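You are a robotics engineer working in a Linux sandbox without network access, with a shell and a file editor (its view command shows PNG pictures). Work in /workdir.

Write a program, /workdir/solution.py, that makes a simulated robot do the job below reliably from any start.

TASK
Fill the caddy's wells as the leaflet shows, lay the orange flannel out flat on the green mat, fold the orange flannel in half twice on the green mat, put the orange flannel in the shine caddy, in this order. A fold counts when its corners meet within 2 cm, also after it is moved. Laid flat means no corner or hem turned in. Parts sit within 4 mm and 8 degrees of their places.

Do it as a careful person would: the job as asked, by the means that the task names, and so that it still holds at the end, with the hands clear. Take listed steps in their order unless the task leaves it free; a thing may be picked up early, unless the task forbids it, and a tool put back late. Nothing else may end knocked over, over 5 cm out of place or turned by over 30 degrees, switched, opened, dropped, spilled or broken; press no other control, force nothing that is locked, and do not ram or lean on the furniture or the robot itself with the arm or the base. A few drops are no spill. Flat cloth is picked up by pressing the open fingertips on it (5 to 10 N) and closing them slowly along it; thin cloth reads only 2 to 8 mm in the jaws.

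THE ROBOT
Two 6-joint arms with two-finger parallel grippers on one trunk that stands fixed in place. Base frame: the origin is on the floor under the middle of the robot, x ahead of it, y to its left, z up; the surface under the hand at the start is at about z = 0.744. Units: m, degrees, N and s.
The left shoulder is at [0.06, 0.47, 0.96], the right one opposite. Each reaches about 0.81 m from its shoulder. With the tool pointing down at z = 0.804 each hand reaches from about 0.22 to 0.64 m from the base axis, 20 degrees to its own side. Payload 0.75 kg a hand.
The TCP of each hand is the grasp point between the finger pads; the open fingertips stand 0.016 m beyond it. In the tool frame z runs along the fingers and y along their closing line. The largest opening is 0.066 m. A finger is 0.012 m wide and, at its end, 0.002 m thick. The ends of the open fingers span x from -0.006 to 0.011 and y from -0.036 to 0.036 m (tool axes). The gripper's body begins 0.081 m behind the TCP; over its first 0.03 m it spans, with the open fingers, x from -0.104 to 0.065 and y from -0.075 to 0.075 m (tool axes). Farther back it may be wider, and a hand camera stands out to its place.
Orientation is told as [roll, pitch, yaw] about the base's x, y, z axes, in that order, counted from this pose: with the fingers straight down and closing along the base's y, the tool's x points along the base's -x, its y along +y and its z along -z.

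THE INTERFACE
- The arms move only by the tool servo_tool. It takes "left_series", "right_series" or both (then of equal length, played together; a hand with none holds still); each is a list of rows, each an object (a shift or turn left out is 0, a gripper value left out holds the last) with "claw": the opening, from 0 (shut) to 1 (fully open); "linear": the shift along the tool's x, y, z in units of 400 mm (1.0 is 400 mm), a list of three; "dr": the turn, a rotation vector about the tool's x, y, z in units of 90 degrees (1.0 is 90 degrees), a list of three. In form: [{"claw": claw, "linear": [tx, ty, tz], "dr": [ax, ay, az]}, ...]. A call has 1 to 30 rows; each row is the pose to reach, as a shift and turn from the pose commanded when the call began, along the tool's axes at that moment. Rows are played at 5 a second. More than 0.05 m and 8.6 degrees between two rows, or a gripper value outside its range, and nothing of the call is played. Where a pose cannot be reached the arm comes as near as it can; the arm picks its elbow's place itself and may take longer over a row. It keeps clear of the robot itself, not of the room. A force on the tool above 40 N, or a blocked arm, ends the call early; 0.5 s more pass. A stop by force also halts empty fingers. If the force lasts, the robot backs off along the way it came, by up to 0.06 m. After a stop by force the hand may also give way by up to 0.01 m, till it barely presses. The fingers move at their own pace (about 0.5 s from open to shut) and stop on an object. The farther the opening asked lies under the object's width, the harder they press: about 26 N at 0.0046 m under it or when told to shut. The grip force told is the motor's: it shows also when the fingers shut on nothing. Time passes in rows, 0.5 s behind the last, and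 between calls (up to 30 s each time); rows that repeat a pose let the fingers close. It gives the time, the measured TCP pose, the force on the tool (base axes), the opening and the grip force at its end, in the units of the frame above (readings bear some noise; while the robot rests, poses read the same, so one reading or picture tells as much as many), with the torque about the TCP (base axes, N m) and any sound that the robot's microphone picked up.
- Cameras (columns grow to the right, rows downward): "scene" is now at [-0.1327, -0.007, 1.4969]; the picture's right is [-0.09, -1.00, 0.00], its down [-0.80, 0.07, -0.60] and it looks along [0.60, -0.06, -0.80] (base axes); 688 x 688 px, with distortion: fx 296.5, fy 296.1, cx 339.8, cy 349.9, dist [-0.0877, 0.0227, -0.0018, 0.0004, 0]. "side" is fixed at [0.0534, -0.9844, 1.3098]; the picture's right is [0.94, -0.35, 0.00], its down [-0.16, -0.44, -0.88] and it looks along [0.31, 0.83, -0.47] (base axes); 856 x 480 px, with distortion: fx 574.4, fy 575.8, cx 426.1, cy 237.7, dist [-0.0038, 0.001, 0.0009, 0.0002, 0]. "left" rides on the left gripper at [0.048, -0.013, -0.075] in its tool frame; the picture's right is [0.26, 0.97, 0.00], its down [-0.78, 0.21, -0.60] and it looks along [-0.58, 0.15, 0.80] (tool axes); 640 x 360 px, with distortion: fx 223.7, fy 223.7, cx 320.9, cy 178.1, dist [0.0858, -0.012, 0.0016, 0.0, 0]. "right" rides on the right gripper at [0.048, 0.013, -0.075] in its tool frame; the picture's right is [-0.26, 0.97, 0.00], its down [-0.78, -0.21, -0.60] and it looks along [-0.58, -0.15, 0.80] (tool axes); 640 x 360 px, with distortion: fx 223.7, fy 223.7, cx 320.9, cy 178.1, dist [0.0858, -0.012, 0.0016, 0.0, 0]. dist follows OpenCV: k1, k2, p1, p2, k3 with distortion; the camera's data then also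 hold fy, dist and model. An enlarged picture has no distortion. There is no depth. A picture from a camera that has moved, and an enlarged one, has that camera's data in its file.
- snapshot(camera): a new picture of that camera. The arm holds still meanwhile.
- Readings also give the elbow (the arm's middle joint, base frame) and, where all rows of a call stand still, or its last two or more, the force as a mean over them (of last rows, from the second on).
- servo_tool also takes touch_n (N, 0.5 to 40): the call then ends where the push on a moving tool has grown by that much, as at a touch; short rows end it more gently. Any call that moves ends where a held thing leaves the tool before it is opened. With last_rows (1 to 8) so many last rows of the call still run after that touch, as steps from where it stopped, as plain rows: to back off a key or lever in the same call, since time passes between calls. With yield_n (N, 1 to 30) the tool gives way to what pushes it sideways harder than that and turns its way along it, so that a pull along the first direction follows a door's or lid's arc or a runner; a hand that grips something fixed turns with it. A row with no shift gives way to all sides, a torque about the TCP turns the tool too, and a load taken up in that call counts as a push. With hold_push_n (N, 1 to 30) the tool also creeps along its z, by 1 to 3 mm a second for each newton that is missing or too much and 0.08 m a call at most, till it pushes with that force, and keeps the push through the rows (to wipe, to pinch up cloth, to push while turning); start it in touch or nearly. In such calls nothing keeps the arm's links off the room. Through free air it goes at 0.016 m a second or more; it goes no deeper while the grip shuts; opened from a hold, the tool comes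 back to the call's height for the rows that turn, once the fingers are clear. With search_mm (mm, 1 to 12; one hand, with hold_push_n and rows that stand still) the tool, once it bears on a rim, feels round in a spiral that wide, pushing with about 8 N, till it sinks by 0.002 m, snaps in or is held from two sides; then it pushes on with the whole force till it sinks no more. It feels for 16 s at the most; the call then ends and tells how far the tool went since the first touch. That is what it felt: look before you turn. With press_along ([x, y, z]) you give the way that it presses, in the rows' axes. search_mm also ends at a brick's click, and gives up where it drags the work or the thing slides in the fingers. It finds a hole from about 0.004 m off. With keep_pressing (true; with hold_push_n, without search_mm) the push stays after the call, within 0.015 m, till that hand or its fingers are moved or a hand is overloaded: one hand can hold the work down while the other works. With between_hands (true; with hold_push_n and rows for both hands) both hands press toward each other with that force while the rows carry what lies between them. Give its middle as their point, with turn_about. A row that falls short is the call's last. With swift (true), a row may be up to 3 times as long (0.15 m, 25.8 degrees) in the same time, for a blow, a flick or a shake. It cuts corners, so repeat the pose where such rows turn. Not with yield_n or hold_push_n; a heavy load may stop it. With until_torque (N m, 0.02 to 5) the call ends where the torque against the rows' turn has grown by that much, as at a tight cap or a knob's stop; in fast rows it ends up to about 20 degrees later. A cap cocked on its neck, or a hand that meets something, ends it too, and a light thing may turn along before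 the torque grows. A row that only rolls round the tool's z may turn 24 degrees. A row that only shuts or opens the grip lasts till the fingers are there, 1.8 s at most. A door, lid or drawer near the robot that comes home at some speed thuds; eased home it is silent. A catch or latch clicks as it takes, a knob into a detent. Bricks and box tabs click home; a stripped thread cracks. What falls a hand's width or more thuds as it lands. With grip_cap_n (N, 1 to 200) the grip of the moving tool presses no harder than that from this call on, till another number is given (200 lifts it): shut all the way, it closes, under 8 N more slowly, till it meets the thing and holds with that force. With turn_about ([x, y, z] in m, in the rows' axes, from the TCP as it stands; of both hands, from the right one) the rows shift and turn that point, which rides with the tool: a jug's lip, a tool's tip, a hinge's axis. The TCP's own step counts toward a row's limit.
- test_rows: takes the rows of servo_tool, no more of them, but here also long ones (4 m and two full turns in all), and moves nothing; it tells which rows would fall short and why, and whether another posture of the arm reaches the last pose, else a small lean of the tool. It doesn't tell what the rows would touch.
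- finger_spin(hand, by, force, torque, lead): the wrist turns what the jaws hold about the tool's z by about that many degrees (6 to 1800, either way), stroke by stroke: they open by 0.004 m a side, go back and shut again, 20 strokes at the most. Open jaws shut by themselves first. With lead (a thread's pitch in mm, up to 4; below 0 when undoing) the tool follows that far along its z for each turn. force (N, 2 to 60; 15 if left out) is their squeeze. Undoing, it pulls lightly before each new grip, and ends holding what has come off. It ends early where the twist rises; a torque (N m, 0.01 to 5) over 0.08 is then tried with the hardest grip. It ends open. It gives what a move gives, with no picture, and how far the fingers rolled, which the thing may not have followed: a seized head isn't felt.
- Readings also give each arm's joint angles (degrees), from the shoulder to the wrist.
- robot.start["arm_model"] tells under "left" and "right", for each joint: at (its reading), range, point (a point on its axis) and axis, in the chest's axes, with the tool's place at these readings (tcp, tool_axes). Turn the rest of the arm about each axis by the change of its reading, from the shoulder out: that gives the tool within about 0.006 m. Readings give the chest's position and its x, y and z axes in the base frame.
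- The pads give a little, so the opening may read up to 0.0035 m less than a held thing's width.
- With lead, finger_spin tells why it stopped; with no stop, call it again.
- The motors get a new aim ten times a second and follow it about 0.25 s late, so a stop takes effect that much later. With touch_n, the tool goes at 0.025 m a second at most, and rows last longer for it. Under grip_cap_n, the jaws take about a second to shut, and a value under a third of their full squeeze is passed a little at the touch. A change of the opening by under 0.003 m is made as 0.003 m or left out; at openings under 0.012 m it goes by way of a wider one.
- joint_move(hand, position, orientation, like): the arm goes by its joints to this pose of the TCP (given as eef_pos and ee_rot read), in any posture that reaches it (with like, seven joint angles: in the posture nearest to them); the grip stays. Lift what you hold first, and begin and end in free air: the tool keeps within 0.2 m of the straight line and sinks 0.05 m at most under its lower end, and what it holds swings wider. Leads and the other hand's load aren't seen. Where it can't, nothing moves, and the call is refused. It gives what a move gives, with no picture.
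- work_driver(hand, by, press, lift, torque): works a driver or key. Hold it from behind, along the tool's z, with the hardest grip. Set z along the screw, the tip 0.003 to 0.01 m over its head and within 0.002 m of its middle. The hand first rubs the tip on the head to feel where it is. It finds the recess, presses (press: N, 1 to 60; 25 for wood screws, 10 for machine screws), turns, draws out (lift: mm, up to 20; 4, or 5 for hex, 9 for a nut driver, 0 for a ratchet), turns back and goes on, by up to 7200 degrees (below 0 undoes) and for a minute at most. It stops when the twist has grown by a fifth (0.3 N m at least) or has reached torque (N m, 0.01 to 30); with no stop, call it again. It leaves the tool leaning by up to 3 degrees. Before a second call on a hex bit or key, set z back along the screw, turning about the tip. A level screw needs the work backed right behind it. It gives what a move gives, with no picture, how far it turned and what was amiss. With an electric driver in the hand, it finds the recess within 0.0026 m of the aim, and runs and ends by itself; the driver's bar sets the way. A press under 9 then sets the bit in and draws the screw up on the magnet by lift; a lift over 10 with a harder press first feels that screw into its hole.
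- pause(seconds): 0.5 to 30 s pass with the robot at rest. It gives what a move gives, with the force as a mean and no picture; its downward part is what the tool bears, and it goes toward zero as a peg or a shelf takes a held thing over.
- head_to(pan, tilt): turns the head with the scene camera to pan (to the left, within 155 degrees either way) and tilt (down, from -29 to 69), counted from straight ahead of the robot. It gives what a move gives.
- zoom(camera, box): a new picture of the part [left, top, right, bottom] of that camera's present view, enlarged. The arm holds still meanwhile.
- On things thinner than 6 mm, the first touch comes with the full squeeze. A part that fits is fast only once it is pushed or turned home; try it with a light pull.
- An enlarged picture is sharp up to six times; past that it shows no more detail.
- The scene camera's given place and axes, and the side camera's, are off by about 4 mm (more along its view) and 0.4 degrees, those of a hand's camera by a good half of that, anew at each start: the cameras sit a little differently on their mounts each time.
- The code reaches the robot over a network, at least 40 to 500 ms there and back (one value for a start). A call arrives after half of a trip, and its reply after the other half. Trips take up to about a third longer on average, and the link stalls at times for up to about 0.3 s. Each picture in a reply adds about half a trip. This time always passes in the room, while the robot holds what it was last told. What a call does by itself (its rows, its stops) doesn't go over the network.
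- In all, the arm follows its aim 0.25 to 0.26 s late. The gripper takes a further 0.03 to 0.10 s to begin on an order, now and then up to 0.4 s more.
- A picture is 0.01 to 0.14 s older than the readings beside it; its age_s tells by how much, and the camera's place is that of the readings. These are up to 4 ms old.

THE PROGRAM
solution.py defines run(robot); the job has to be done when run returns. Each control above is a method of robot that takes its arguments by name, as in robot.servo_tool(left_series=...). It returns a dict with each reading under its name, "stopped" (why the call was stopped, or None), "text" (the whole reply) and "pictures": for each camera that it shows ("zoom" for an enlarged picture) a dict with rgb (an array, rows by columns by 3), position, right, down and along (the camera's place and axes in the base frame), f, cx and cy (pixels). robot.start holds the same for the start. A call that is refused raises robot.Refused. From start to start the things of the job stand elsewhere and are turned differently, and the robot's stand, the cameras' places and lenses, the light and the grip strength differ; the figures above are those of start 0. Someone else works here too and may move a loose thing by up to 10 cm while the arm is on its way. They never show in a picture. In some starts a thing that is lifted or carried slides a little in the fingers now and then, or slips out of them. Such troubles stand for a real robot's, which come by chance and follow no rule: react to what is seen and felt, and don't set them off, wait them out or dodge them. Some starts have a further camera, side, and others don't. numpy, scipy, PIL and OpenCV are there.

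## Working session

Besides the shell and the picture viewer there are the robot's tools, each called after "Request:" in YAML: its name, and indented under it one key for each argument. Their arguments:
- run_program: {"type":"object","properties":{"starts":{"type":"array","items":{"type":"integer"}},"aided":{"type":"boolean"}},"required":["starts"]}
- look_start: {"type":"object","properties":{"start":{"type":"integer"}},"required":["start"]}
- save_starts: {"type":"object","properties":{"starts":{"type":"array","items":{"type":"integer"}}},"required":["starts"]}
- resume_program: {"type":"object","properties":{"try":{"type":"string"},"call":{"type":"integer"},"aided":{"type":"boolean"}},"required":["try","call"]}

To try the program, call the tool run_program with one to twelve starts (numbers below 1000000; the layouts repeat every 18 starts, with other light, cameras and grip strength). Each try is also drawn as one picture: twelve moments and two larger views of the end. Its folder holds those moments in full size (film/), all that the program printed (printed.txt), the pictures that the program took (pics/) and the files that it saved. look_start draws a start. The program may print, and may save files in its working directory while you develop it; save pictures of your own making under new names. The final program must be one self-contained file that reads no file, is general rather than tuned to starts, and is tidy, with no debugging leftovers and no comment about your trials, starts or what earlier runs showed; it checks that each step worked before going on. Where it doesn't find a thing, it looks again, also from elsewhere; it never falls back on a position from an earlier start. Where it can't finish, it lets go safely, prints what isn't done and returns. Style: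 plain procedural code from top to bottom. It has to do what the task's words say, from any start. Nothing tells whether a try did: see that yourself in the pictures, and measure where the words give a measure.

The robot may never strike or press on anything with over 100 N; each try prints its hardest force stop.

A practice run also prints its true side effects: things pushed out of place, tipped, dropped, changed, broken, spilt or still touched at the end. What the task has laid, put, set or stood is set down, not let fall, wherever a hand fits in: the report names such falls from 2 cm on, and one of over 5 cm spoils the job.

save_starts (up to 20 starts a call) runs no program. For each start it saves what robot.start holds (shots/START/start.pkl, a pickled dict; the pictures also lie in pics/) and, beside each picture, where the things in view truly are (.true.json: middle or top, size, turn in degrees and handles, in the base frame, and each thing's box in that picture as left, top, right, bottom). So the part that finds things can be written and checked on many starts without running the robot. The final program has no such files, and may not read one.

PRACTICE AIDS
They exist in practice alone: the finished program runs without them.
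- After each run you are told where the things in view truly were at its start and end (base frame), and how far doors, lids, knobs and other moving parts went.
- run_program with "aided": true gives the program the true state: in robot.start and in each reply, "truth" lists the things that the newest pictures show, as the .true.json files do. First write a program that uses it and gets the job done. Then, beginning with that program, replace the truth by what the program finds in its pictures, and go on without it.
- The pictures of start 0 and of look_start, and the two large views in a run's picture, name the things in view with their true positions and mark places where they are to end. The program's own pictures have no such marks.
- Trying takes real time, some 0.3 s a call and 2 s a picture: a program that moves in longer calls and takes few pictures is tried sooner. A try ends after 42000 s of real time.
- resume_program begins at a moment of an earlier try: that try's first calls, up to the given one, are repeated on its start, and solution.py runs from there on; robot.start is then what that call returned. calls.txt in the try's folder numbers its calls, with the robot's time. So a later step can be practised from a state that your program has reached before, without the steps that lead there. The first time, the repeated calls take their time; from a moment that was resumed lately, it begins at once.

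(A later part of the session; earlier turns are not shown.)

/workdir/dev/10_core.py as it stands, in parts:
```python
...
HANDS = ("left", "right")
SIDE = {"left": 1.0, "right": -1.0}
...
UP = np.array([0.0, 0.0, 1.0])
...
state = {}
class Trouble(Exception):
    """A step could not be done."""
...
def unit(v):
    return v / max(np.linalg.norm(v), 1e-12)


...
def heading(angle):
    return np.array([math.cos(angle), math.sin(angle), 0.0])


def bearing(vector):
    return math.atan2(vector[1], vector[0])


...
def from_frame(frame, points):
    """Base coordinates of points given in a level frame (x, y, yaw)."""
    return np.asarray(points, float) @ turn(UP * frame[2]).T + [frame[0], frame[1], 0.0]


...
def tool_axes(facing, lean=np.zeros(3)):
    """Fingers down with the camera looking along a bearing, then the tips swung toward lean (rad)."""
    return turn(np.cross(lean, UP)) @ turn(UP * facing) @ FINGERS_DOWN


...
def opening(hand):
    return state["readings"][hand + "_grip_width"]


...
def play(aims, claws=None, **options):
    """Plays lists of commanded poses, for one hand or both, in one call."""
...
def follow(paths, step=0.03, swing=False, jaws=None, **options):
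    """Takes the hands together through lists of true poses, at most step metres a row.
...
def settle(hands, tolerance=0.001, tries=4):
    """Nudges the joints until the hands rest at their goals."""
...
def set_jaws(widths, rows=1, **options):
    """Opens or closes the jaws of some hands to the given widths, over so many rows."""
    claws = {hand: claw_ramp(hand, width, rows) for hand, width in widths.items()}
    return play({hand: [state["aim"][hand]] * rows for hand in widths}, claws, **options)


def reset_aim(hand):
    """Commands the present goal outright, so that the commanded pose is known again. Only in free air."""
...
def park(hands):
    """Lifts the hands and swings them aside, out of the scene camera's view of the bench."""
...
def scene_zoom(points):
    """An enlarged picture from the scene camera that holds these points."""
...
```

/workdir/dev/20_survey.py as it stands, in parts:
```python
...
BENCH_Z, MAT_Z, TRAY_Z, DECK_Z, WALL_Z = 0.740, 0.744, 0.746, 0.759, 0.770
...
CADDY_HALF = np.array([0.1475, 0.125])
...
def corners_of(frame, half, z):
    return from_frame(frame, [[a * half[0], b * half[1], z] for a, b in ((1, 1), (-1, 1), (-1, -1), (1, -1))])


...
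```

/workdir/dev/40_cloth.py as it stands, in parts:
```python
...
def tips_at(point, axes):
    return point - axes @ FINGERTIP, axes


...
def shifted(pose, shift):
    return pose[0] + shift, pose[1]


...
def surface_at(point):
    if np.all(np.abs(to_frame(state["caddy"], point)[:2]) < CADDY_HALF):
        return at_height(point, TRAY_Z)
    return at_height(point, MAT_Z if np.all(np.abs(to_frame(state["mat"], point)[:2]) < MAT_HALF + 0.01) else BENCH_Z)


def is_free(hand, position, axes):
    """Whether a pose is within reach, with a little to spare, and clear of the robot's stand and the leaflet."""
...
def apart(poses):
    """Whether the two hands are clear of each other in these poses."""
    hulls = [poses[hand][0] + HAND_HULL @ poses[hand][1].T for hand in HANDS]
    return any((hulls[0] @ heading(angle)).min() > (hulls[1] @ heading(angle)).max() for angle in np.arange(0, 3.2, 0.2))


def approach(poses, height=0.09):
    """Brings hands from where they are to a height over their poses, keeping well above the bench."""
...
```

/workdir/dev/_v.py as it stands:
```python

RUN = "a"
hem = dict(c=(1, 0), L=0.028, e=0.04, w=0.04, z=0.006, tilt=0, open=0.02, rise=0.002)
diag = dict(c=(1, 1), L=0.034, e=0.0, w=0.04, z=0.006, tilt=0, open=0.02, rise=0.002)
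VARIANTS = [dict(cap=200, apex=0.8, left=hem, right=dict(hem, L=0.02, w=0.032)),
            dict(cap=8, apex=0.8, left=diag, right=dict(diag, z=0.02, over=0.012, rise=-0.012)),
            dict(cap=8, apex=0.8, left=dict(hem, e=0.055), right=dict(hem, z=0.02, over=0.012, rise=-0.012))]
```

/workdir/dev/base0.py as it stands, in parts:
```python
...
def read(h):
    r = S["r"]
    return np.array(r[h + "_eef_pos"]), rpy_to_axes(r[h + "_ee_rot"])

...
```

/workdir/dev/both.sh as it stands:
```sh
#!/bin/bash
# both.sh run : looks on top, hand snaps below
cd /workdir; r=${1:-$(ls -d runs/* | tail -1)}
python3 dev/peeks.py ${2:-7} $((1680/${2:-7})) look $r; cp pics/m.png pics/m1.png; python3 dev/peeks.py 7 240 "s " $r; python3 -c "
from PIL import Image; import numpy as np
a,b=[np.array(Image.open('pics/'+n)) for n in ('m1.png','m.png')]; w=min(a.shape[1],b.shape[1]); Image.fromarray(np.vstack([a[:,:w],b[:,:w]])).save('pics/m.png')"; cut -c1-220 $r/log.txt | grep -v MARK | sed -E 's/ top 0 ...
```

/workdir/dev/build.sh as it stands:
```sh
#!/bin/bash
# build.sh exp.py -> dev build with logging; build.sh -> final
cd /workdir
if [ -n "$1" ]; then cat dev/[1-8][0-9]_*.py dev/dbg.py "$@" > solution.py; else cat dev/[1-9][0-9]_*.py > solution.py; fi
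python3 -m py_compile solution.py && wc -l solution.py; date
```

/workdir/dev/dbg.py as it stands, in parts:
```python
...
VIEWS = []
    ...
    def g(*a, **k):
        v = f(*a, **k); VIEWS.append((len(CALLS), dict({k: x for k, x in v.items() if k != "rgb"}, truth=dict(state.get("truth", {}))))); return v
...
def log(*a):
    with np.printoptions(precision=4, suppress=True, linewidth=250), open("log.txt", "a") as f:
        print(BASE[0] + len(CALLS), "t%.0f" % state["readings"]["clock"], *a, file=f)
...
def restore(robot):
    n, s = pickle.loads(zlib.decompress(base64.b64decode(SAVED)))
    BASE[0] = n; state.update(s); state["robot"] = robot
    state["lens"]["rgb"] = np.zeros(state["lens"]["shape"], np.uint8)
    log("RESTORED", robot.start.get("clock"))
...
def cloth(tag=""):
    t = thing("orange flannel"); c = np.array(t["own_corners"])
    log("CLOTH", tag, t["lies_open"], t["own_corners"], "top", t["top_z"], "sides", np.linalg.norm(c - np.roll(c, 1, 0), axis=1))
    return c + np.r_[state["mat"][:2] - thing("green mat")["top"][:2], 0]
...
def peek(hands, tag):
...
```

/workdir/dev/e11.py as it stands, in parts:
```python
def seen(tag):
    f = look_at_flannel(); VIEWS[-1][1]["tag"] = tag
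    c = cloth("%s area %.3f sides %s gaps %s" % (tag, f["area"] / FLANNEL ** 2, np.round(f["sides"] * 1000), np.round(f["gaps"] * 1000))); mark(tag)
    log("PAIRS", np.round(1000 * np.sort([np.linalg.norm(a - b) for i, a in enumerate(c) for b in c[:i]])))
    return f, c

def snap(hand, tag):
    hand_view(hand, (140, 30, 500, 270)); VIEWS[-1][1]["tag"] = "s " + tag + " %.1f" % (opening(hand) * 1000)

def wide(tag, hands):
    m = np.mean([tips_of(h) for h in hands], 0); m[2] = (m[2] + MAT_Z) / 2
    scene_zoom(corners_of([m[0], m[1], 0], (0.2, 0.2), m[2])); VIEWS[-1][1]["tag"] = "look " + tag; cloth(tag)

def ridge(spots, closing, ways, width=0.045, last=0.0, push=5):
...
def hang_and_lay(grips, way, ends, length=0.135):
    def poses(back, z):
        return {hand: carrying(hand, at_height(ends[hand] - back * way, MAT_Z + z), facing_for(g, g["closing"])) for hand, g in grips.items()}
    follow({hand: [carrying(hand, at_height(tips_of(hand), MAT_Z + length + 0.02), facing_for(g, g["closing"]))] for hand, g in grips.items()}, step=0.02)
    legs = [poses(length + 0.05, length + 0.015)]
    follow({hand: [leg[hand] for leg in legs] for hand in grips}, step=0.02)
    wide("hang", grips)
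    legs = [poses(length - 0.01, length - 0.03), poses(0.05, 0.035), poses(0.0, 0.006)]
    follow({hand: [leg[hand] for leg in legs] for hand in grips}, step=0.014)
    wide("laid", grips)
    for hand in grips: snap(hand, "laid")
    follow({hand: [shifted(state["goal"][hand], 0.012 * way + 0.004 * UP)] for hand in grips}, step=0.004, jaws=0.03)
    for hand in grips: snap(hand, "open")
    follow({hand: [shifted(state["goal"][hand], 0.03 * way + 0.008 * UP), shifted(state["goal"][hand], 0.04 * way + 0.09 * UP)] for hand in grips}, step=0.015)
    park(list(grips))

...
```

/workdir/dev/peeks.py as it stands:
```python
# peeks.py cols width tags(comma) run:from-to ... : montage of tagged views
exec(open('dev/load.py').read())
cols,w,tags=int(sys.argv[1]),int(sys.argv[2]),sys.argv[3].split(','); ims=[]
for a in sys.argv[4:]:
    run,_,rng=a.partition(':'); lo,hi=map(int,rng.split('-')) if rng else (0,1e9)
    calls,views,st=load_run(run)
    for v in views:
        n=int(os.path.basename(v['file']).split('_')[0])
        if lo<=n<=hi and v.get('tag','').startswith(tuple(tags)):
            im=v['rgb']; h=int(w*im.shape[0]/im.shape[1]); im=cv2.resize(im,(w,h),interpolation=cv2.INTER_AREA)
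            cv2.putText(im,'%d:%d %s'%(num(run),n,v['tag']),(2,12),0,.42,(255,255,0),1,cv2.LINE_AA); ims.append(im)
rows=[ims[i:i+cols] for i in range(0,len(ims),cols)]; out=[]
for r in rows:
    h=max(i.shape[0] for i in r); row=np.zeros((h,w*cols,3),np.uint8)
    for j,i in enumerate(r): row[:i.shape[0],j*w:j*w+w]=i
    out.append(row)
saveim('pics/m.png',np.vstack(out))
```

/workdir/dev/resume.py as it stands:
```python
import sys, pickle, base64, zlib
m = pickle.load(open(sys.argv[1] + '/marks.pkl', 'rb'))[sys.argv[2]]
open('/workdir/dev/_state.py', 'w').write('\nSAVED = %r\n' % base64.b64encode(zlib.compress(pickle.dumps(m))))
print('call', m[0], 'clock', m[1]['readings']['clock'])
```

View /workdir/pics/m.png

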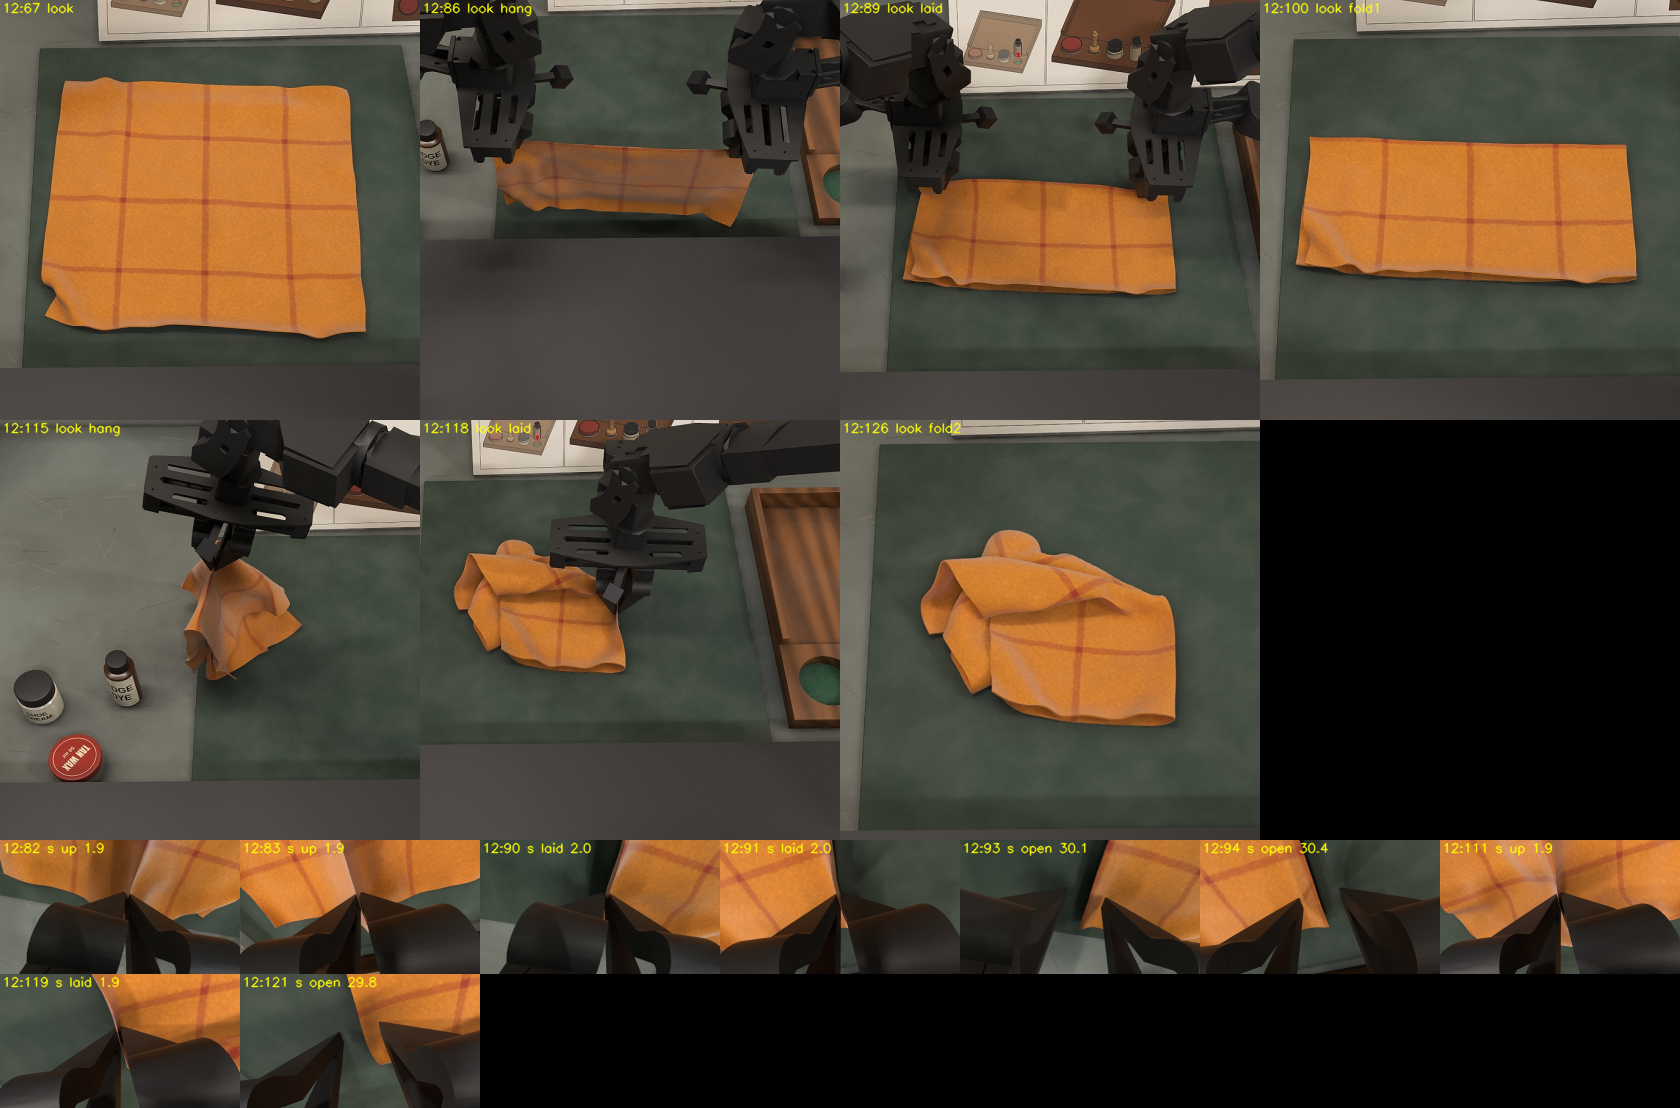

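```bash
cd /workdir
python3 dev/resume.py runs/015_start12 "look fold1"; python3 - <<'EOF'
s=open('/workdir/dev/e11.py').read().split('@guarded')[0]
open('/workdir/dev/ex.py','w').write(s)
EOF
cat > dev/e12.py <<'EOF'

def undo(g, push=5):
    hand = "right"
    follow({hand: [g["pose"]]}, step=0.008)
    follow({hand: [shifted(g["pose"], 0.004 * g["closing"])]}, step=0.0005, jaws=min(g["width"] + 0.008, 0.066), hold_push_n=push)
    follow({hand: [shifted(g["pose"], 0.04 * UP)]}, step=0.012); reset_aim(hand)

@guarded
def run(robot):
    restore(robot)
    f, c = seen("look")
    for off, width, push in ((0.015, 0.045, 5), (0.03, 0.045, 5), (0.045, 0.06, 5), (0.0675, 0.045, 14)):
        box = f["box"]
        a, b = (box[0] + box[3]) / 2, (box[1] + box[2]) / 2
        left = unit(box[0] + box[1] - box[2] - box[3])
        log("TRY", off, width, push)
        grips = ridge({"right": a + off * unit(b - a)}, left, {"right": (-1,)}, width=width, push=push)
        wide("up", grips)
        undo(grips["right"]); park(["right"])
        f, c = seen("look undone")
EOF
dev/build.sh dev/_state.py dev/ex.py dev/e12.py
```

```text
call 79 clock 144.1
1364 solution.py
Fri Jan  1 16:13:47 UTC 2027
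```

Request:
resume_program:
  try: "015_start12"
  call: 79
  aided: true

```text
start 12: the program ran to its end; ended at 285 s after 85 calls; force stops 0; side effects: none; picture: runs/016_start12/film.png
truly, at the start (base frame, m): wax tin middle [0.24, 0.217, 0.753], turned 143.0 degrees; dauber middle [0.265, 0.424, 0.779], turned 169.0 degrees; cream jar middle [0.317, 0.267, 0.764], turned -90.0 degrees; edge dye bottle middle [0.333, 0.174, 0.777], turned -100.0 degrees; orange flannel middle [0.496, 0.279, 0.756], its own corners [[0.525, 0.268, 0.741], [0.498, 0.177, 0.741], [0.547, 0.194, 0.744], [0.43, 0.31, 0.741]], 29% lying open; green mat top [0.395, -0.085, 0.744], turned -90.0 degrees; caddy top [0.425, -0.41, 0.746], turned -90.0 degrees; steel shank middle [0.33, 0.523, 0.76], turned 0.0 degrees; heel dowel middle [0.423, 0.525, 0.769], turned 0.0 degrees; heel dowel middle [0.468, 0.525, 0.769], turned 0.0 degrees; cork filler middle [0.397, 0.586, 0.76], turned 0.0 degrees; rubber top piece middle [0.294, 0.585, 0.762], turned 0.0 degrees
truly, at the end (base frame, m): wax tin middle [0.24, 0.217, 0.753], turned 143.0 degrees; dauber middle [0.265, 0.424, 0.779], turned 169.0 degrees; cream jar middle [0.317, 0.267, 0.764], turned -90.0 degrees; edge dye bottle middle [0.332, 0.173, 0.777], turned -100.0 degrees; orange flannel middle [0.375, -0.074, 0.747], its own corners [[0.329, 0.07, 0.753], [0.298, -0.202, 0.751], [0.3, -0.202, 0.755], [0.33, 0.061, 0.757]], 50% lying open; green mat top [0.395, -0.085, 0.744], turned -90.0 degrees; caddy top [0.425, -0.41, 0.746], turned -90.0 degrees; rubber top piece middle [0.294, 0.585, 0.762], turned 0.0 degrees; dark heel lift middle [0.294, 0.673, 0.761], turned 0.0 degrees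; dark heel lift middle [0.394, 0.673, 0.761], turned 0.0 degrees; cork filler middle [0.397, 0.586, 0.76], turned 0.0 degrees; steel shank middle [0.33, 0.523, 0.76], turned 0.0 degrees; parts board middle [0.395, 0.665, 0.756], turned -90.0 degrees; heel dowel middle [0.423, 0.525, 0.769], turned 0.0 degrees; leather sole middle [0.395, 0.773, 0.768], turned 0.0 degrees; heel dowel middle [0.468, 0.525, 0.769], turned 0.0 degrees
```

```bash
cd /workdir; dev/both.sh "" 5 | grep -v -E "push right|shut right"
```

```text
79 t144 RESTORED 144.8
81 t144 CLOTH look area 0.534 sides [274. 141. 279. 140.] gaps [1. 8. 6. 0.] 0.5 [[0.321, 0.082, 0.752], [0.306, -0.192, 0.75], [0.305, -0.191, 0.757], [0.32, 0.074, 0.754]]
81 t144 PAIRS [  7.   8. 265. 266. 274. 274.]
81 t144 TRY 0.015 0.045 5
93 t170    up right [ 0.4311 -0.0586  0.7814] miss [-2.6 -0.1 -2.7] lean 0 Fz -4.1 w 0.0037 6.3
95 t170 CLOTH up 0.46 [[0.336, 0.077, 0.752], [0.321, -0.194, 0.751], [0.323, -0.192, 0.756], [0.337, 0.067, 0.762]]
102 t182 CLOTH look undone area 0.521 sides [272. 136. 280. 139.] gaps [1. 8. 7. 2.] 0.5 [[0.32, 0.079, 0.752], [0.301, -0.196, 0.751], [0.303, -0.195, 0.756], [0.321, 0.069, 0.76]]
102 t182 PAIRS [  5.  13. 265. 266. 275. 276.]
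102 t182 TRY 0.03 0.045 5
114 t202    up right [ 0.4102 -0.0663  0.7806] miss [-2.4 -3.7 -3.4] lean 0 Fz -5.0 w 0.0037 33.0
116 t202 CLOTH up 0.44 [[0.36, 0.068, 0.753], [0.317, -0.195, 0.751], [0.318, -0.194, 0.756], [0.36, 0.058, 0.76]]
123 t215 CLOTH look undone area 0.518 sides [265. 139. 281. 139.] gaps [1. 7. 9. 1.] 0.49 [[0.334, 0.077, 0.752], [0.298, -0.196, 0.751], [0.301, -0.195, 0.756], [0.334, 0.069, 0.755]]
123 t215 PAIRS [  6.   9. 266. 267. 274. 275.]
123 t215 TRY 0.045 0.06 5
134 t238    up right [ 0.4008 -0.0689  0.7817] miss [-2.9 -1.7 -2.4] lean 0 Fz -4.7 w 0.0032 33.3
136 t238 CLOTH up 0.38 [[0.347, 0.049, 0.754], [0.317, -0.179, 0.751], [0.318, -0.178, 0.755], [0.346, 0.042, 0.755]]
143 t252 CLOTH look undone area 0.520 sides [269. 138. 280. 140.] gaps [0. 6. 9. 2.] 0.5 [[0.33, 0.075, 0.753], [0.303, -0.199, 0.751], [0.304, -0.198, 0.755], [0.331, 0.067, 0.756]]
143 t252 PAIRS [  4.   9. 266. 268. 274. 275.]
143 t252 TRY 0.0675 0.045 14
155 t271    up right [ 0.3799 -0.066   0.7822] miss [-2.5 -1.4 -1.8] lean 0 Fz -4.2 w 0.0036 33.4
157 t271 CLOTH up 0.42 [[0.332, 0.054, 0.753], [0.305, -0.181, 0.751], [0.307, -0.18, 0.755], [0.332, 0.046, 0.757]]
164 t284 CLOTH look undone area 0.524 sides [272. 138. 279. 140.] gaps [1. 6. 7. 2.] 0.5 [[0.329, 0.07, 0.753], [0.298, -0.202, 0.751], [0.3, -0.202, 0.755], [0.33, 0.061, 0.757]]
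164 t284 PAIRS [  4.  10. 265. 265. 274. 274.]
```

View /workdir/pics/m.png

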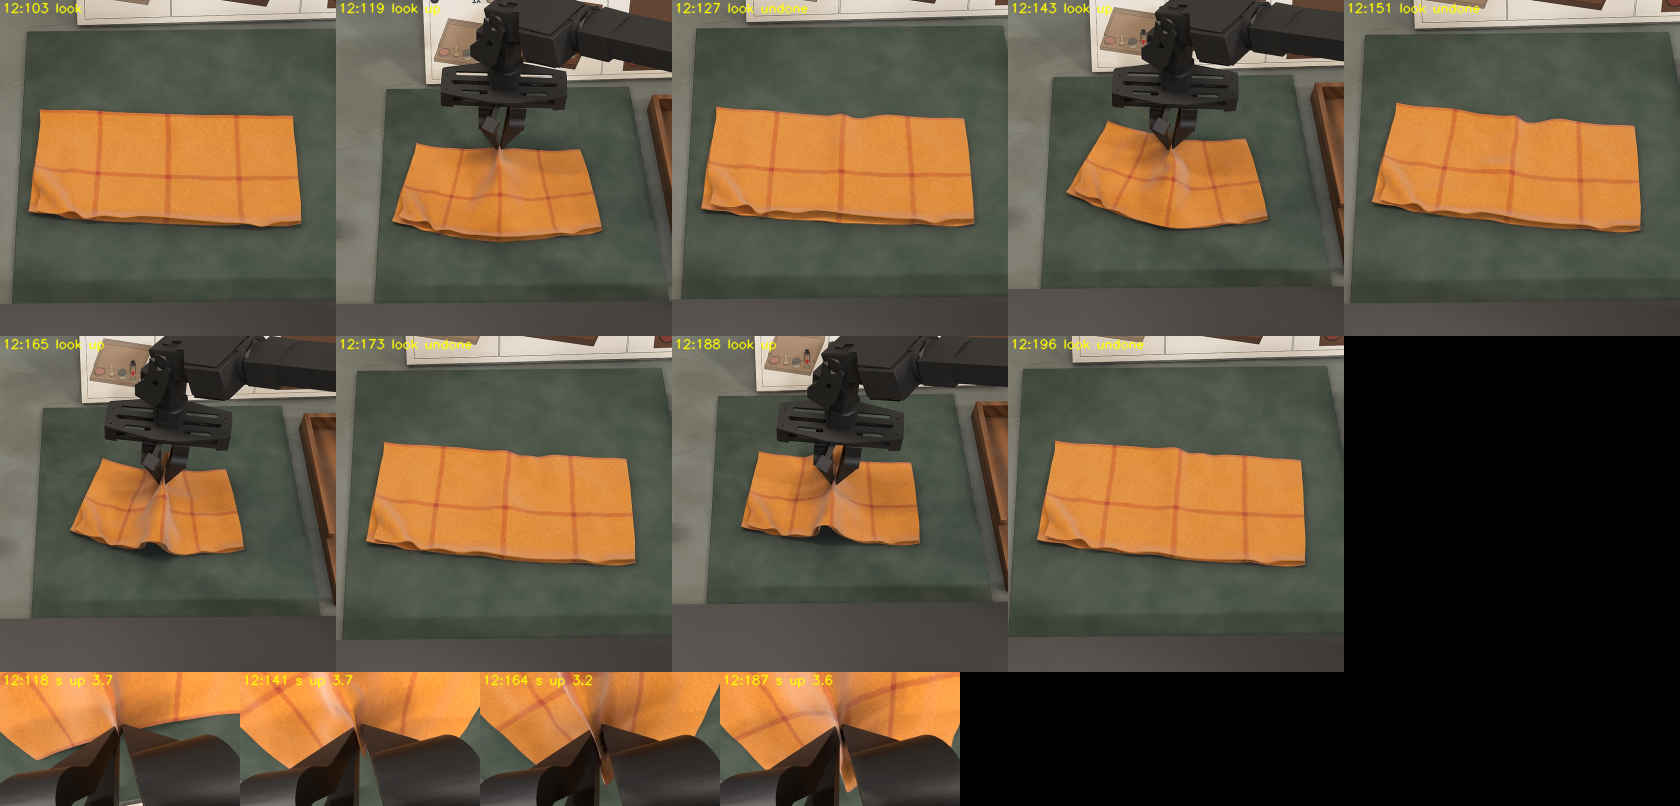

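```bash
cd /workdir
sed -n '1,/^@guarded/p' dev/e12.py | head -n -1 >> dev/ex.py
cat > dev/e13.py <<'EOF'

@guarded
def run(robot):
    restore(robot)
    f, c = seen("look")
    for off, width, push in ((0.0675, 0.05, 14), (0.055, 0.06, 10), (0.04, 0.06, 10)):
        box = f["box"]
        a, b = (box[0] + box[3]) / 2, (box[1] + box[2]) / 2
        left = unit(box[0] + box[1] - box[2] - box[3])
        log("TRY", off, width, push)
        spot = a + off * unit(b - a)
        grips = ridge({"right": spot}, left, {"right": (-1,)}, width=width, push=push)
        if opening("right") > 0.0028: break
        undo(grips["right"]); park(["right"])
        f, c = seen("look undone")
    hang_and_lay(grips, -left, {"right": spot - 0.06 * left})
    f, c = seen("look fold2")
    box = f["box"]; edge = (box[2] + box[3]) / 2; left = unit(box[0] + box[1] - box[2] - box[3])
    grips = ridge({"right": edge + 0.012 * left}, left, {"right": (-1,)}, width=0.05, push=8)
    wide("up", grips)
    tray = from_frame(state["caddy"], [0.04, -0.06, 0])
    hang_and_lay(grips, -left, {"right": tray})
    scene_zoom(corners_of(state["caddy"], CADDY_HALF + 0.02, DECK_Z)); VIEWS[-1][1]["tag"] = "look end"
    c = cloth("end"); log("PAIRS", np.round(1000 * np.sort([np.linalg.norm(a - b) for i, a in enumerate(c) for b in c[:i]])))
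EOF
sed -i 's/legs = \[poses(length + 0.05, length + 0.015)\]/legs = [poses(length + 0.02, length + 0.03), poses(length + 0.02, length + 0.005)]/; s/legs = \[poses(length - 0.01, length - 0.03), poses(0.05, 0.035)/legs = [poses(length - 0.02, length - 0.035), poses(0.04, 0.035)/' dev/ex.py
dev/build.sh dev/_state.py dev/ex.py dev/e13.py
```

```text
1375 solution.py
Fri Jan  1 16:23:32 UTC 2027
```

Request:
resume_program:
  try: "015_start12"
  call: 79
  aided: true

```text
start 12: the program ran to its end; ended at 228 s after 52 calls; force stops 0; side effects: none; picture: runs/017_start12/film.png
truly, at the start (base frame, m): wax tin middle [0.24, 0.217, 0.753], turned 143.0 degrees; dauber middle [0.265, 0.424, 0.779], turned 169.0 degrees; cream jar middle [0.317, 0.267, 0.764], turned -90.0 degrees; edge dye bottle middle [0.333, 0.174, 0.777], turned -100.0 degrees; orange flannel middle [0.496, 0.279, 0.756], its own corners [[0.525, 0.268, 0.741], [0.498, 0.177, 0.741], [0.547, 0.194, 0.744], [0.43, 0.31, 0.741]], 29% lying open; green mat top [0.395, -0.085, 0.744], turned -90.0 degrees; caddy top [0.425, -0.41, 0.746], turned -90.0 degrees; steel shank middle [0.33, 0.523, 0.76], turned 0.0 degrees; heel dowel middle [0.423, 0.525, 0.769], turned 0.0 degrees; heel dowel middle [0.468, 0.525, 0.769], turned 0.0 degrees; cork filler middle [0.397, 0.586, 0.76], turned 0.0 degrees; rubber top piece middle [0.294, 0.585, 0.762], turned 0.0 degrees
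truly, at the end (base frame, m): wax tin middle [0.24, 0.217, 0.753], turned 143.0 degrees; dauber middle [0.265, 0.424, 0.779], turned 169.0 degrees; cream jar middle [0.317, 0.267, 0.764], turned -90.0 degrees; edge dye bottle middle [0.332, 0.173, 0.777], turned -100.0 degrees; orange flannel middle [0.43, -0.44, 0.753], its own corners [[0.432, -0.345, 0.76], [0.399, -0.359, 0.758], [0.413, -0.369, 0.747], [0.421, -0.366, 0.766]], 27% lying open; green mat top [0.395, -0.085, 0.744], turned -90.0 degrees; caddy top [0.425, -0.411, 0.746], turned -90.0 degrees; rubber top piece middle [0.294, 0.585, 0.762], turned 0.0 degrees; dark heel lift middle [0.294, 0.673, 0.761], turned 0.0 degrees; dark heel lift middle [0.394, 0.673, 0.761], turned 0.0 degrees; cork filler middle [0.397, 0.586, 0.76], turned 0.0 degrees; steel shank middle [0.33, 0.523, 0.76], turned 0.0 degrees; parts board middle [0.395, 0.665, 0.756], turned -90.0 degrees; heel dowel middle [0.423, 0.525, 0.769], turned 0.0 degrees; leather sole middle [0.395, 0.773, 0.768], turned 0.0 degrees; heel dowel middle [0.468, 0.525, 0.769], turned 0.0 degrees
```

```bash
cd /workdir; dev/both.sh "" 5 | grep -v -E "push right|shut right"
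```

```text
79 t144 RESTORED 144.8
81 t144 CLOTH look area 0.534 sides [274. 141. 279. 140.] gaps [1. 8. 6. 0.] 0.5 [[0.321, 0.082, 0.752], [0.306, -0.192, 0.75], [0.305, -0.191, 0.757], [0.32, 0.074, 0.754]]
81 t144 PAIRS [  7.   8. 265. 266. 274. 274.]
81 t144 TRY 0.0675 0.05 14
93 t165    up right [ 0.3781 -0.0582  0.7809] miss [-3.1 -2.5 -3.1] lean 0 Fz -4.6 w 0.0031 7.0
97 t170 CLOTH hang 0.13 [[0.384, 0.051, 0.746], [0.361, 0.028, 0.745], [0.342, 0.0, 0.754], [0.376, 0.058, 0.757]]
99 t174 CLOTH laid 0.24 [[0.36, 0.005, 0.767], [0.353, 0.0, 0.754], [0.362, -0.021, 0.745], [0.391, 0.013, 0.761]]
106 t184 CLOTH look fold2 area 0.263 sides [137. 124. 131. 165.] gaps [ 3. 10. 10.  3.] 0.25 [[0.36, -0.013, 0.766], [0.351, -0.013, 0.754], [0.357, -0.03, 0.746], [0.388, -0.007, 0.748]]
106 t184 PAIRS [15. 20. 26. 34. 38. 39.]
118 t209    up right [ 0.3633 -0.1363  0.7807] miss [-4.6 -3.4 -3.4] lean 0 Fz -5.3 w 0.0066 25.3
120 t209 CLOTH up 0.21 [[0.353, -0.032, 0.759], [0.347, -0.03, 0.745], [0.335, -0.034, 0.745], [0.383, -0.032, 0.754]]
123 t215 CLOTH hang 0.09 [[0.47, -0.294, 0.758], [0.443, -0.307, 0.773], [0.448, -0.325, 0.771], [0.473, -0.288, 0.782]]
125 t220 CLOTH laid 0.24 [[0.436, -0.338, 0.763], [0.402, -0.353, 0.759], [0.417, -0.362, 0.747], [0.432, -0.356, 0.762]]
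131 t228 CLOTH end 0.27 [[0.432, -0.345, 0.76], [0.399, -0.359, 0.758], [0.413, -0.369, 0.747], [0.421, -0.366, 0.766]]
131 t228 PAIRS [20. 21. 24. 24. 33. 36.]
```

View /workdir/pics/m.png

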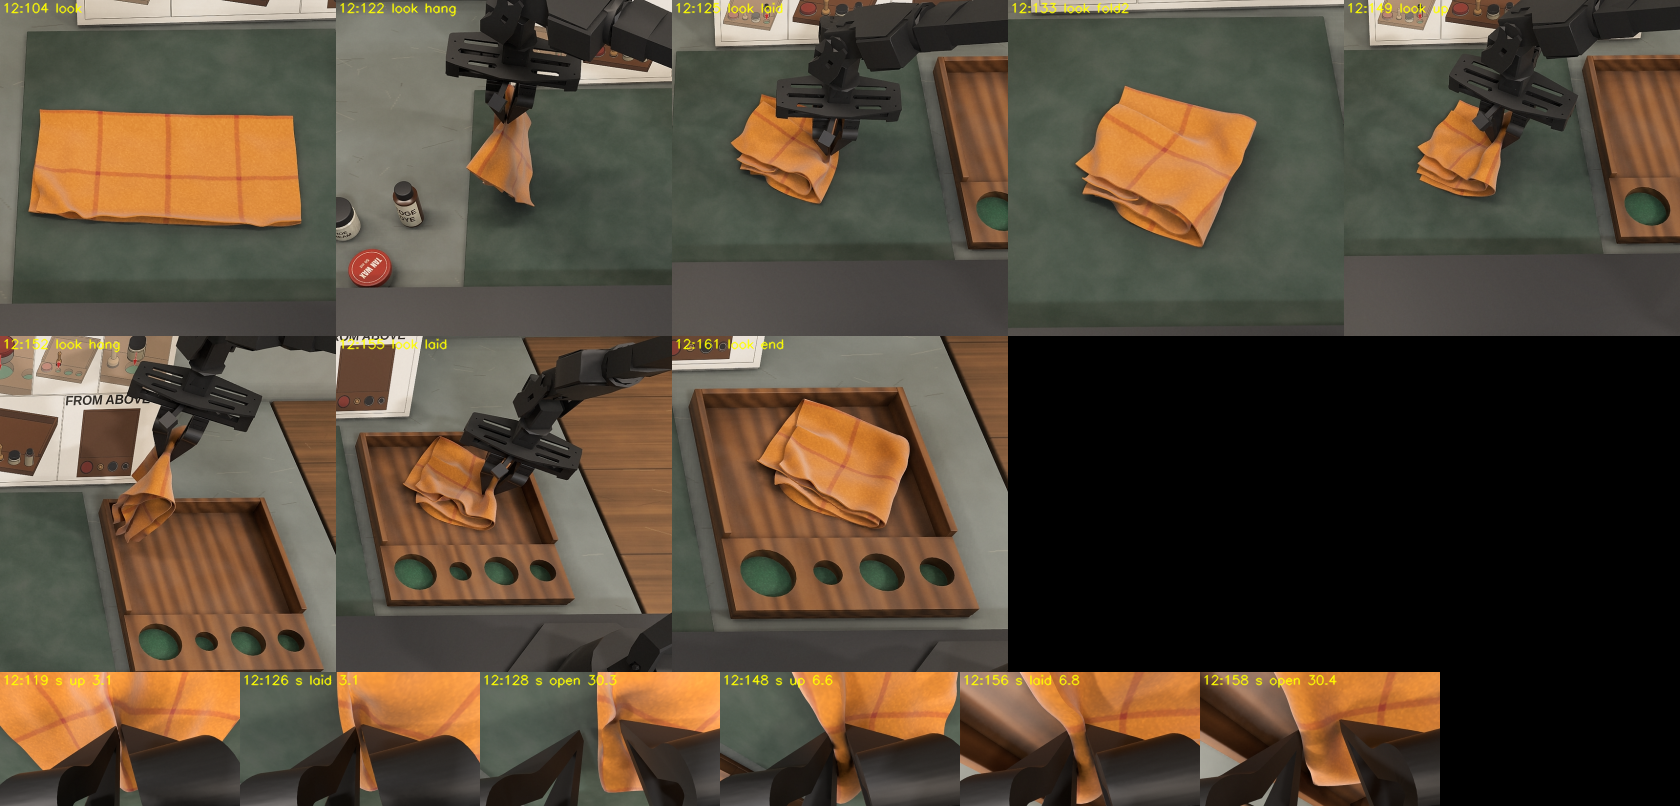

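```bash
cd /workdir
cat >> dev/ex.py <<'EOF'

def posed(hand, point, facing, pitch, extra):
    for more in range(0, 60, 2):
        pose = tips_at(point, tool_axes(facing, math.radians(pitch) * heading(facing) + math.radians(more) * extra))
        if is_free(hand, *pose): return pose
    raise Trouble("unreachable %s %s" % (hand, point))

def squeeze(poses, width, push, quick=False):
    set_jaws({hand: width for hand in poses})
    if quick: follow({hand: [shifted(p, 0.035 * UP)] for hand, p in poses.items()})
    else: approach(poses)
    follow({hand: [shifted(p, 0.014 * UP)] for hand, p in poses.items()}, step=0.025)
    settle(list(poses))
    follow({hand: [p] for hand, p in poses.items()}, step=0.006)
    play({hand: [state["aim"][hand]] * 3 for hand in poses}, hold_push_n=push)
    peek(poses, "push")
    follow({hand: [shifted(p, 0.004 * p[1][:, 1])] for hand, p in poses.items()}, step=0.0005, jaws=0.0, hold_push_n=push)
    peek(poses, "shut")
    follow({hand: [shifted(p, 0.025 * UP)] for hand, p in poses.items()}, step=0.012)
    for hand in poses: reset_aim(hand)
    peek(poses, "up")

def lay(pose_at, hands, way, length, hang):
    def go(points, **o): follow({hand: [pose_at(hand, back, z) for back, z in points] for hand in hands}, **o)
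    go([(None, hang)], step=0.02)
    go([(length + 0.035, hang)], step=0.015)
    wide("hang", hands)
    go([(length + 0.02, hang - 0.02), (length - 0.025, length - 0.035), (0.04, 0.035), (0.0, 0.008)], step=0.012)
    wide("laid", hands)
    follow({hand: [shifted(state["goal"][hand], 0.012 * way + 0.004 * UP)] for hand in hands}, step=0.004, jaws=0.03)
    follow({hand: [shifted(state["goal"][hand], 0.02 * way + 0.008 * UP), shifted(state["goal"][hand], 0.025 * way + 0.09 * UP)] for hand in hands}, step=0.015)
EOF
cat > dev/e14.py <<'EOF'

@guarded
def run(robot):
    restore(robot)
    f, c = seen("look")
    box = f["box"]
    a, b = surface_at((box[0] + box[3]) / 2), surface_at((box[1] + box[2]) / 2)
    left = unit(box[0] + box[1] - box[2] - box[3]); back = unit(b - a); facing = bearing(-back)
    log("VARIANT", V)
    if V == 1:
        for k, off in enumerate((0.035, 0.075, 0.115, 0.075)):
            pose = posed("right", a + off * back, facing, 0, left)
            squeeze({"right": pose}, 0.05, 10, k > 0); snap("right", "up")
            if k < 3:
                follow({"right": [shifted(pose, 0.006 * UP)]}, step=0.012); set_jaws({"right": 0.03}, 2)
                follow({"right": [shifted(pose, 0.035 * UP)]})
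        spot = a + off * back
        lay(lambda hand, bk, z: posed(hand, spot + z * UP + (0 if bk is None else bk - 0.075) * left, facing, 0, left), ["right"], -left, 0.135, 0.175)
        park(["right"])
    if V == 2:
        start, end = surface_at((box[2] + box[3]) / 2), surface_at((box[0] + box[1]) / 2)
        pose = posed("right", start + 0.005 * left, facing, 0, left)
        squeeze({"right": pose}, 0.05, 8); snap("right", "up")
        c = cloth("lifted")
        s, e = start + 0.025 * left, end - 0.025 * left + 0.007 * UP
        follow({"right": [posed("right", s + sh * (e - s) + r * 0.095 * UP, facing, 0, left) for sh, r in ((0.2, 0.52), (0.4, 0.93), (0.5, 1.0), (0.6, 0.93), (0.8, 0.5), (0.93, 0.2), (1.0, 0.0))]}, step=0.015)
        wide("laid", ["right"]); snap("right", "laid")
        p = e
        follow({"right": [posed("right", p + 0.015 * left, facing, 0, left)]}, step=0.004, jaws=0.03); snap("right", "open")
        follow({"right": [posed("right", p + 0.05 * left + 0.004 * UP, facing, 0, left), posed("right", p + 0.05 * left + 0.09 * UP, facing, 0, left)]}, step=0.012)
        park(["right"])
    if V == 3:
        spots = {"right": a + 0.015 * back, "left": b - 0.017 * back}; pitch = {"right": 0, "left": 30}
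        at = lambda hand, bk, z: posed(hand, spots[hand] + z * UP + (0 if bk is None else bk - 0.08) * left, facing, pitch[hand], -SIDE[hand] * left)
        poses = {hand: at(hand, None, 0) for hand in HANDS}; log("APART", apart(poses))
        for hand in ("right", "left"): approach({hand: poses[hand]}, 0.06)
        squeeze(poses, 0.05, 12, True)
        for hand in HANDS: snap(hand, "up")
        lay(at, HANDS, -left, 0.135, 0.16)
        park(["left"]); park(["right"])
    f, c = seen("look fold2")
EOF
echo "V = 1" > dev/_v.py; dev/build.sh dev/_state.py dev/_v.py dev/ex.py dev/e14.py
```

```text
1424 solution.py
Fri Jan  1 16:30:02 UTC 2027
```

Request:
resume_program:
  try: "015_start12"
  call: 79
  aided: true

```text
start 12: the program ran to its end; ended at 253 s after 68 calls; force stops 0; side effects: none; picture: runs/018_start12/film.png
truly, at the start (base frame, m): wax tin middle [0.24, 0.217, 0.753], turned 143.0 degrees; dauber middle [0.265, 0.424, 0.779], turned 169.0 degrees; cream jar middle [0.317, 0.267, 0.764], turned -90.0 degrees; edge dye bottle middle [0.333, 0.174, 0.777], turned -100.0 degrees; orange flannel middle [0.496, 0.279, 0.756], its own corners [[0.525, 0.268, 0.741], [0.498, 0.177, 0.741], [0.547, 0.194, 0.744], [0.43, 0.31, 0.741]], 29% lying open; green mat top [0.395, -0.085, 0.744], turned -90.0 degrees; caddy top [0.425, -0.41, 0.746], turned -90.0 degrees; steel shank middle [0.33, 0.523, 0.76], turned 0.0 degrees; heel dowel middle [0.423, 0.525, 0.769], turned 0.0 degrees; heel dowel middle [0.468, 0.525, 0.769], turned 0.0 degrees; cork filler middle [0.397, 0.586, 0.76], turned 0.0 degrees; rubber top piece middle [0.294, 0.585, 0.762], turned 0.0 degrees
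truly, at the end (base frame, m): wax tin middle [0.24, 0.217, 0.753], turned 143.0 degrees; dauber middle [0.265, 0.424, 0.779], turned 169.0 degrees; cream jar middle [0.317, 0.267, 0.764], turned -90.0 degrees; edge dye bottle middle [0.332, 0.173, 0.777], turned -100.0 degrees; orange flannel middle [0.368, -0.1, 0.75], its own corners [[0.308, -0.016, 0.748], [0.323, -0.031, 0.745], [0.36, -0.067, 0.745], [0.317, -0.033, 0.751]], 28% lying open; green mat top [0.395, -0.085, 0.744], turned -90.0 degrees; caddy top [0.425, -0.41, 0.746], turned -90.0 degrees; rubber top piece middle [0.294, 0.585, 0.762], turned 0.0 degrees; dark heel lift middle [0.294, 0.673, 0.761], turned 0.0 degrees; dark heel lift middle [0.394, 0.673, 0.761], turned 0.0 degrees; cork filler middle [0.397, 0.586, 0.76], turned 0.0 degrees; steel shank middle [0.33, 0.523, 0.76], turned 0.0 degrees; parts board middle [0.395, 0.665, 0.756], turned -90.0 degrees; heel dowel middle [0.423, 0.525, 0.769], turned 0.0 degrees; leather sole middle [0.395, 0.773, 0.768], turned 0.0 degrees; heel dowel middle [0.468, 0.525, 0.769], turned 0.0 degrees
```

```bash
cd /workdir && echo "V = 2" > dev/_v.py; dev/build.sh dev/_state.py dev/_v.py dev/ex.py dev/e14.py
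```

```text
1424 solution.py
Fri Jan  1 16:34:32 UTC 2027
```

Request:
resume_program:
  try: "015_start12"
  call: 79
  aided: true

```text
start 12: the program ran to its end; ended at 180 s after 21 calls; force stops 0; side effects: none; picture: runs/019_start12/film.png
truly, at the start (base frame, m): wax tin middle [0.24, 0.217, 0.753], turned 143.0 degrees; dauber middle [0.265, 0.424, 0.779], turned 169.0 degrees; cream jar middle [0.317, 0.267, 0.764], turned -90.0 degrees; edge dye bottle middle [0.333, 0.174, 0.777], turned -100.0 degrees; orange flannel middle [0.496, 0.279, 0.756], its own corners [[0.525, 0.268, 0.741], [0.498, 0.177, 0.741], [0.547, 0.194, 0.744], [0.43, 0.31, 0.741]], 29% lying open; green mat top [0.395, -0.085, 0.744], turned -90.0 degrees; caddy top [0.425, -0.41, 0.746], turned -90.0 degrees; steel shank middle [0.33, 0.523, 0.76], turned 0.0 degrees; heel dowel middle [0.423, 0.525, 0.769], turned 0.0 degrees; heel dowel middle [0.468, 0.525, 0.769], turned 0.0 degrees; cork filler middle [0.397, 0.586, 0.76], turned 0.0 degrees; rubber top piece middle [0.294, 0.585, 0.762], turned 0.0 degrees
truly, at the end (base frame, m): wax tin middle [0.24, 0.217, 0.753], turned 143.0 degrees; dauber middle [0.265, 0.424, 0.779], turned 169.0 degrees; cream jar middle [0.317, 0.267, 0.764], turned -90.0 degrees; edge dye bottle middle [0.332, 0.173, 0.777], turned -100.0 degrees; orange flannel middle [0.383, 0.041, 0.75], its own corners [[0.322, 0.094, 0.749], [0.378, 0.056, 0.77], [0.324, 0.125, 0.741], [0.323, 0.089, 0.754]], 27% lying open; green mat top [0.395, -0.085, 0.744], turned -90.0 degrees; caddy top [0.425, -0.41, 0.746], turned -90.0 degrees; rubber top piece middle [0.294, 0.585, 0.762], turned 0.0 degrees; dark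 heel lift middle [0.294, 0.673, 0.761], turned 0.0 degrees; dark heel lift middle [0.394, 0.673, 0.761], turned 0.0 degrees; cork filler middle [0.397, 0.586, 0.76], turned 0.0 degrees; steel shank middle [0.33, 0.523, 0.76], turned 0.0 degrees; parts board middle [0.395, 0.665, 0.756], turned -90.0 degrees; heel dowel middle [0.423, 0.525, 0.769], turned 0.0 degrees; leather sole middle [0.395, 0.773, 0.768], turned 0.0 degrees; heel dowel middle [0.468, 0.525, 0.769], turned 0.0 degrees
```

```bash
cd /workdir && echo "V = 3" > dev/_v.py; dev/build.sh dev/_state.py dev/_v.py dev/ex.py dev/e14.py
```

```text
1424 solution.py
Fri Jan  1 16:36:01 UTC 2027
```

Request:
resume_program:
  try: "015_start12"
  call: 79
  aided: true

```text
start 12: the program ran to its end; ended at 197 s after 28 calls; force stops 0; side effects: none; picture: runs/020_start12/film.png
truly, at the start (base frame, m): wax tin middle [0.24, 0.217, 0.753], turned 143.0 degrees; dauber middle [0.265, 0.424, 0.779], turned 169.0 degrees; cream jar middle [0.317, 0.267, 0.764], turned -90.0 degrees; edge dye bottle middle [0.333, 0.174, 0.777], turned -100.0 degrees; orange flannel middle [0.496, 0.279, 0.756], its own corners [[0.525, 0.268, 0.741], [0.498, 0.177, 0.741], [0.547, 0.194, 0.744], [0.43, 0.31, 0.741]], 29% lying open; green mat top [0.395, -0.085, 0.744], turned -90.0 degrees; caddy top [0.425, -0.41, 0.746], turned -90.0 degrees; steel shank middle [0.33, 0.523, 0.76], turned 0.0 degrees; heel dowel middle [0.423, 0.525, 0.769], turned 0.0 degrees; heel dowel middle [0.468, 0.525, 0.769], turned 0.0 degrees; cork filler middle [0.397, 0.586, 0.76], turned 0.0 degrees; rubber top piece middle [0.294, 0.585, 0.762], turned 0.0 degrees
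truly, at the end (base frame, m): wax tin middle [0.24, 0.217, 0.753], turned 143.0 degrees; dauber middle [0.265, 0.424, 0.779], turned 169.0 degrees; cream jar middle [0.317, 0.267, 0.764], turned -90.0 degrees; edge dye bottle middle [0.332, 0.173, 0.777], turned -100.0 degrees; orange flannel middle [0.349, -0.065, 0.757], its own corners [[0.326, 0.062, 0.753], [0.366, -0.164, 0.751], [0.309, -0.052, 0.747], [0.264, -0.053, 0.745]], 31% lying open; green mat top [0.395, -0.085, 0.744], turned -90.0 degrees; caddy top [0.425, -0.41, 0.746], turned -90.0 degrees; rubber top piece middle [0.294, 0.585, 0.762], turned 0.0 degrees; dark heel lift middle [0.294, 0.673, 0.761], turned 0.0 degrees; cork filler middle [0.397, 0.586, 0.76], turned 0.0 degrees; dark heel lift middle [0.394, 0.673, 0.761], turned 0.0 degrees; steel shank middle [0.33, 0.523, 0.76], turned 0.0 degrees; parts board middle [0.395, 0.665, 0.756], turned -90.0 degrees; heel dowel middle [0.423, 0.525, 0.769], turned 0.0 degrees; leather sole middle [0.395, 0.773, 0.768], turned 0.0 degrees; heel dowel middle [0.468, 0.525, 0.769], turned 0.0 degrees
```

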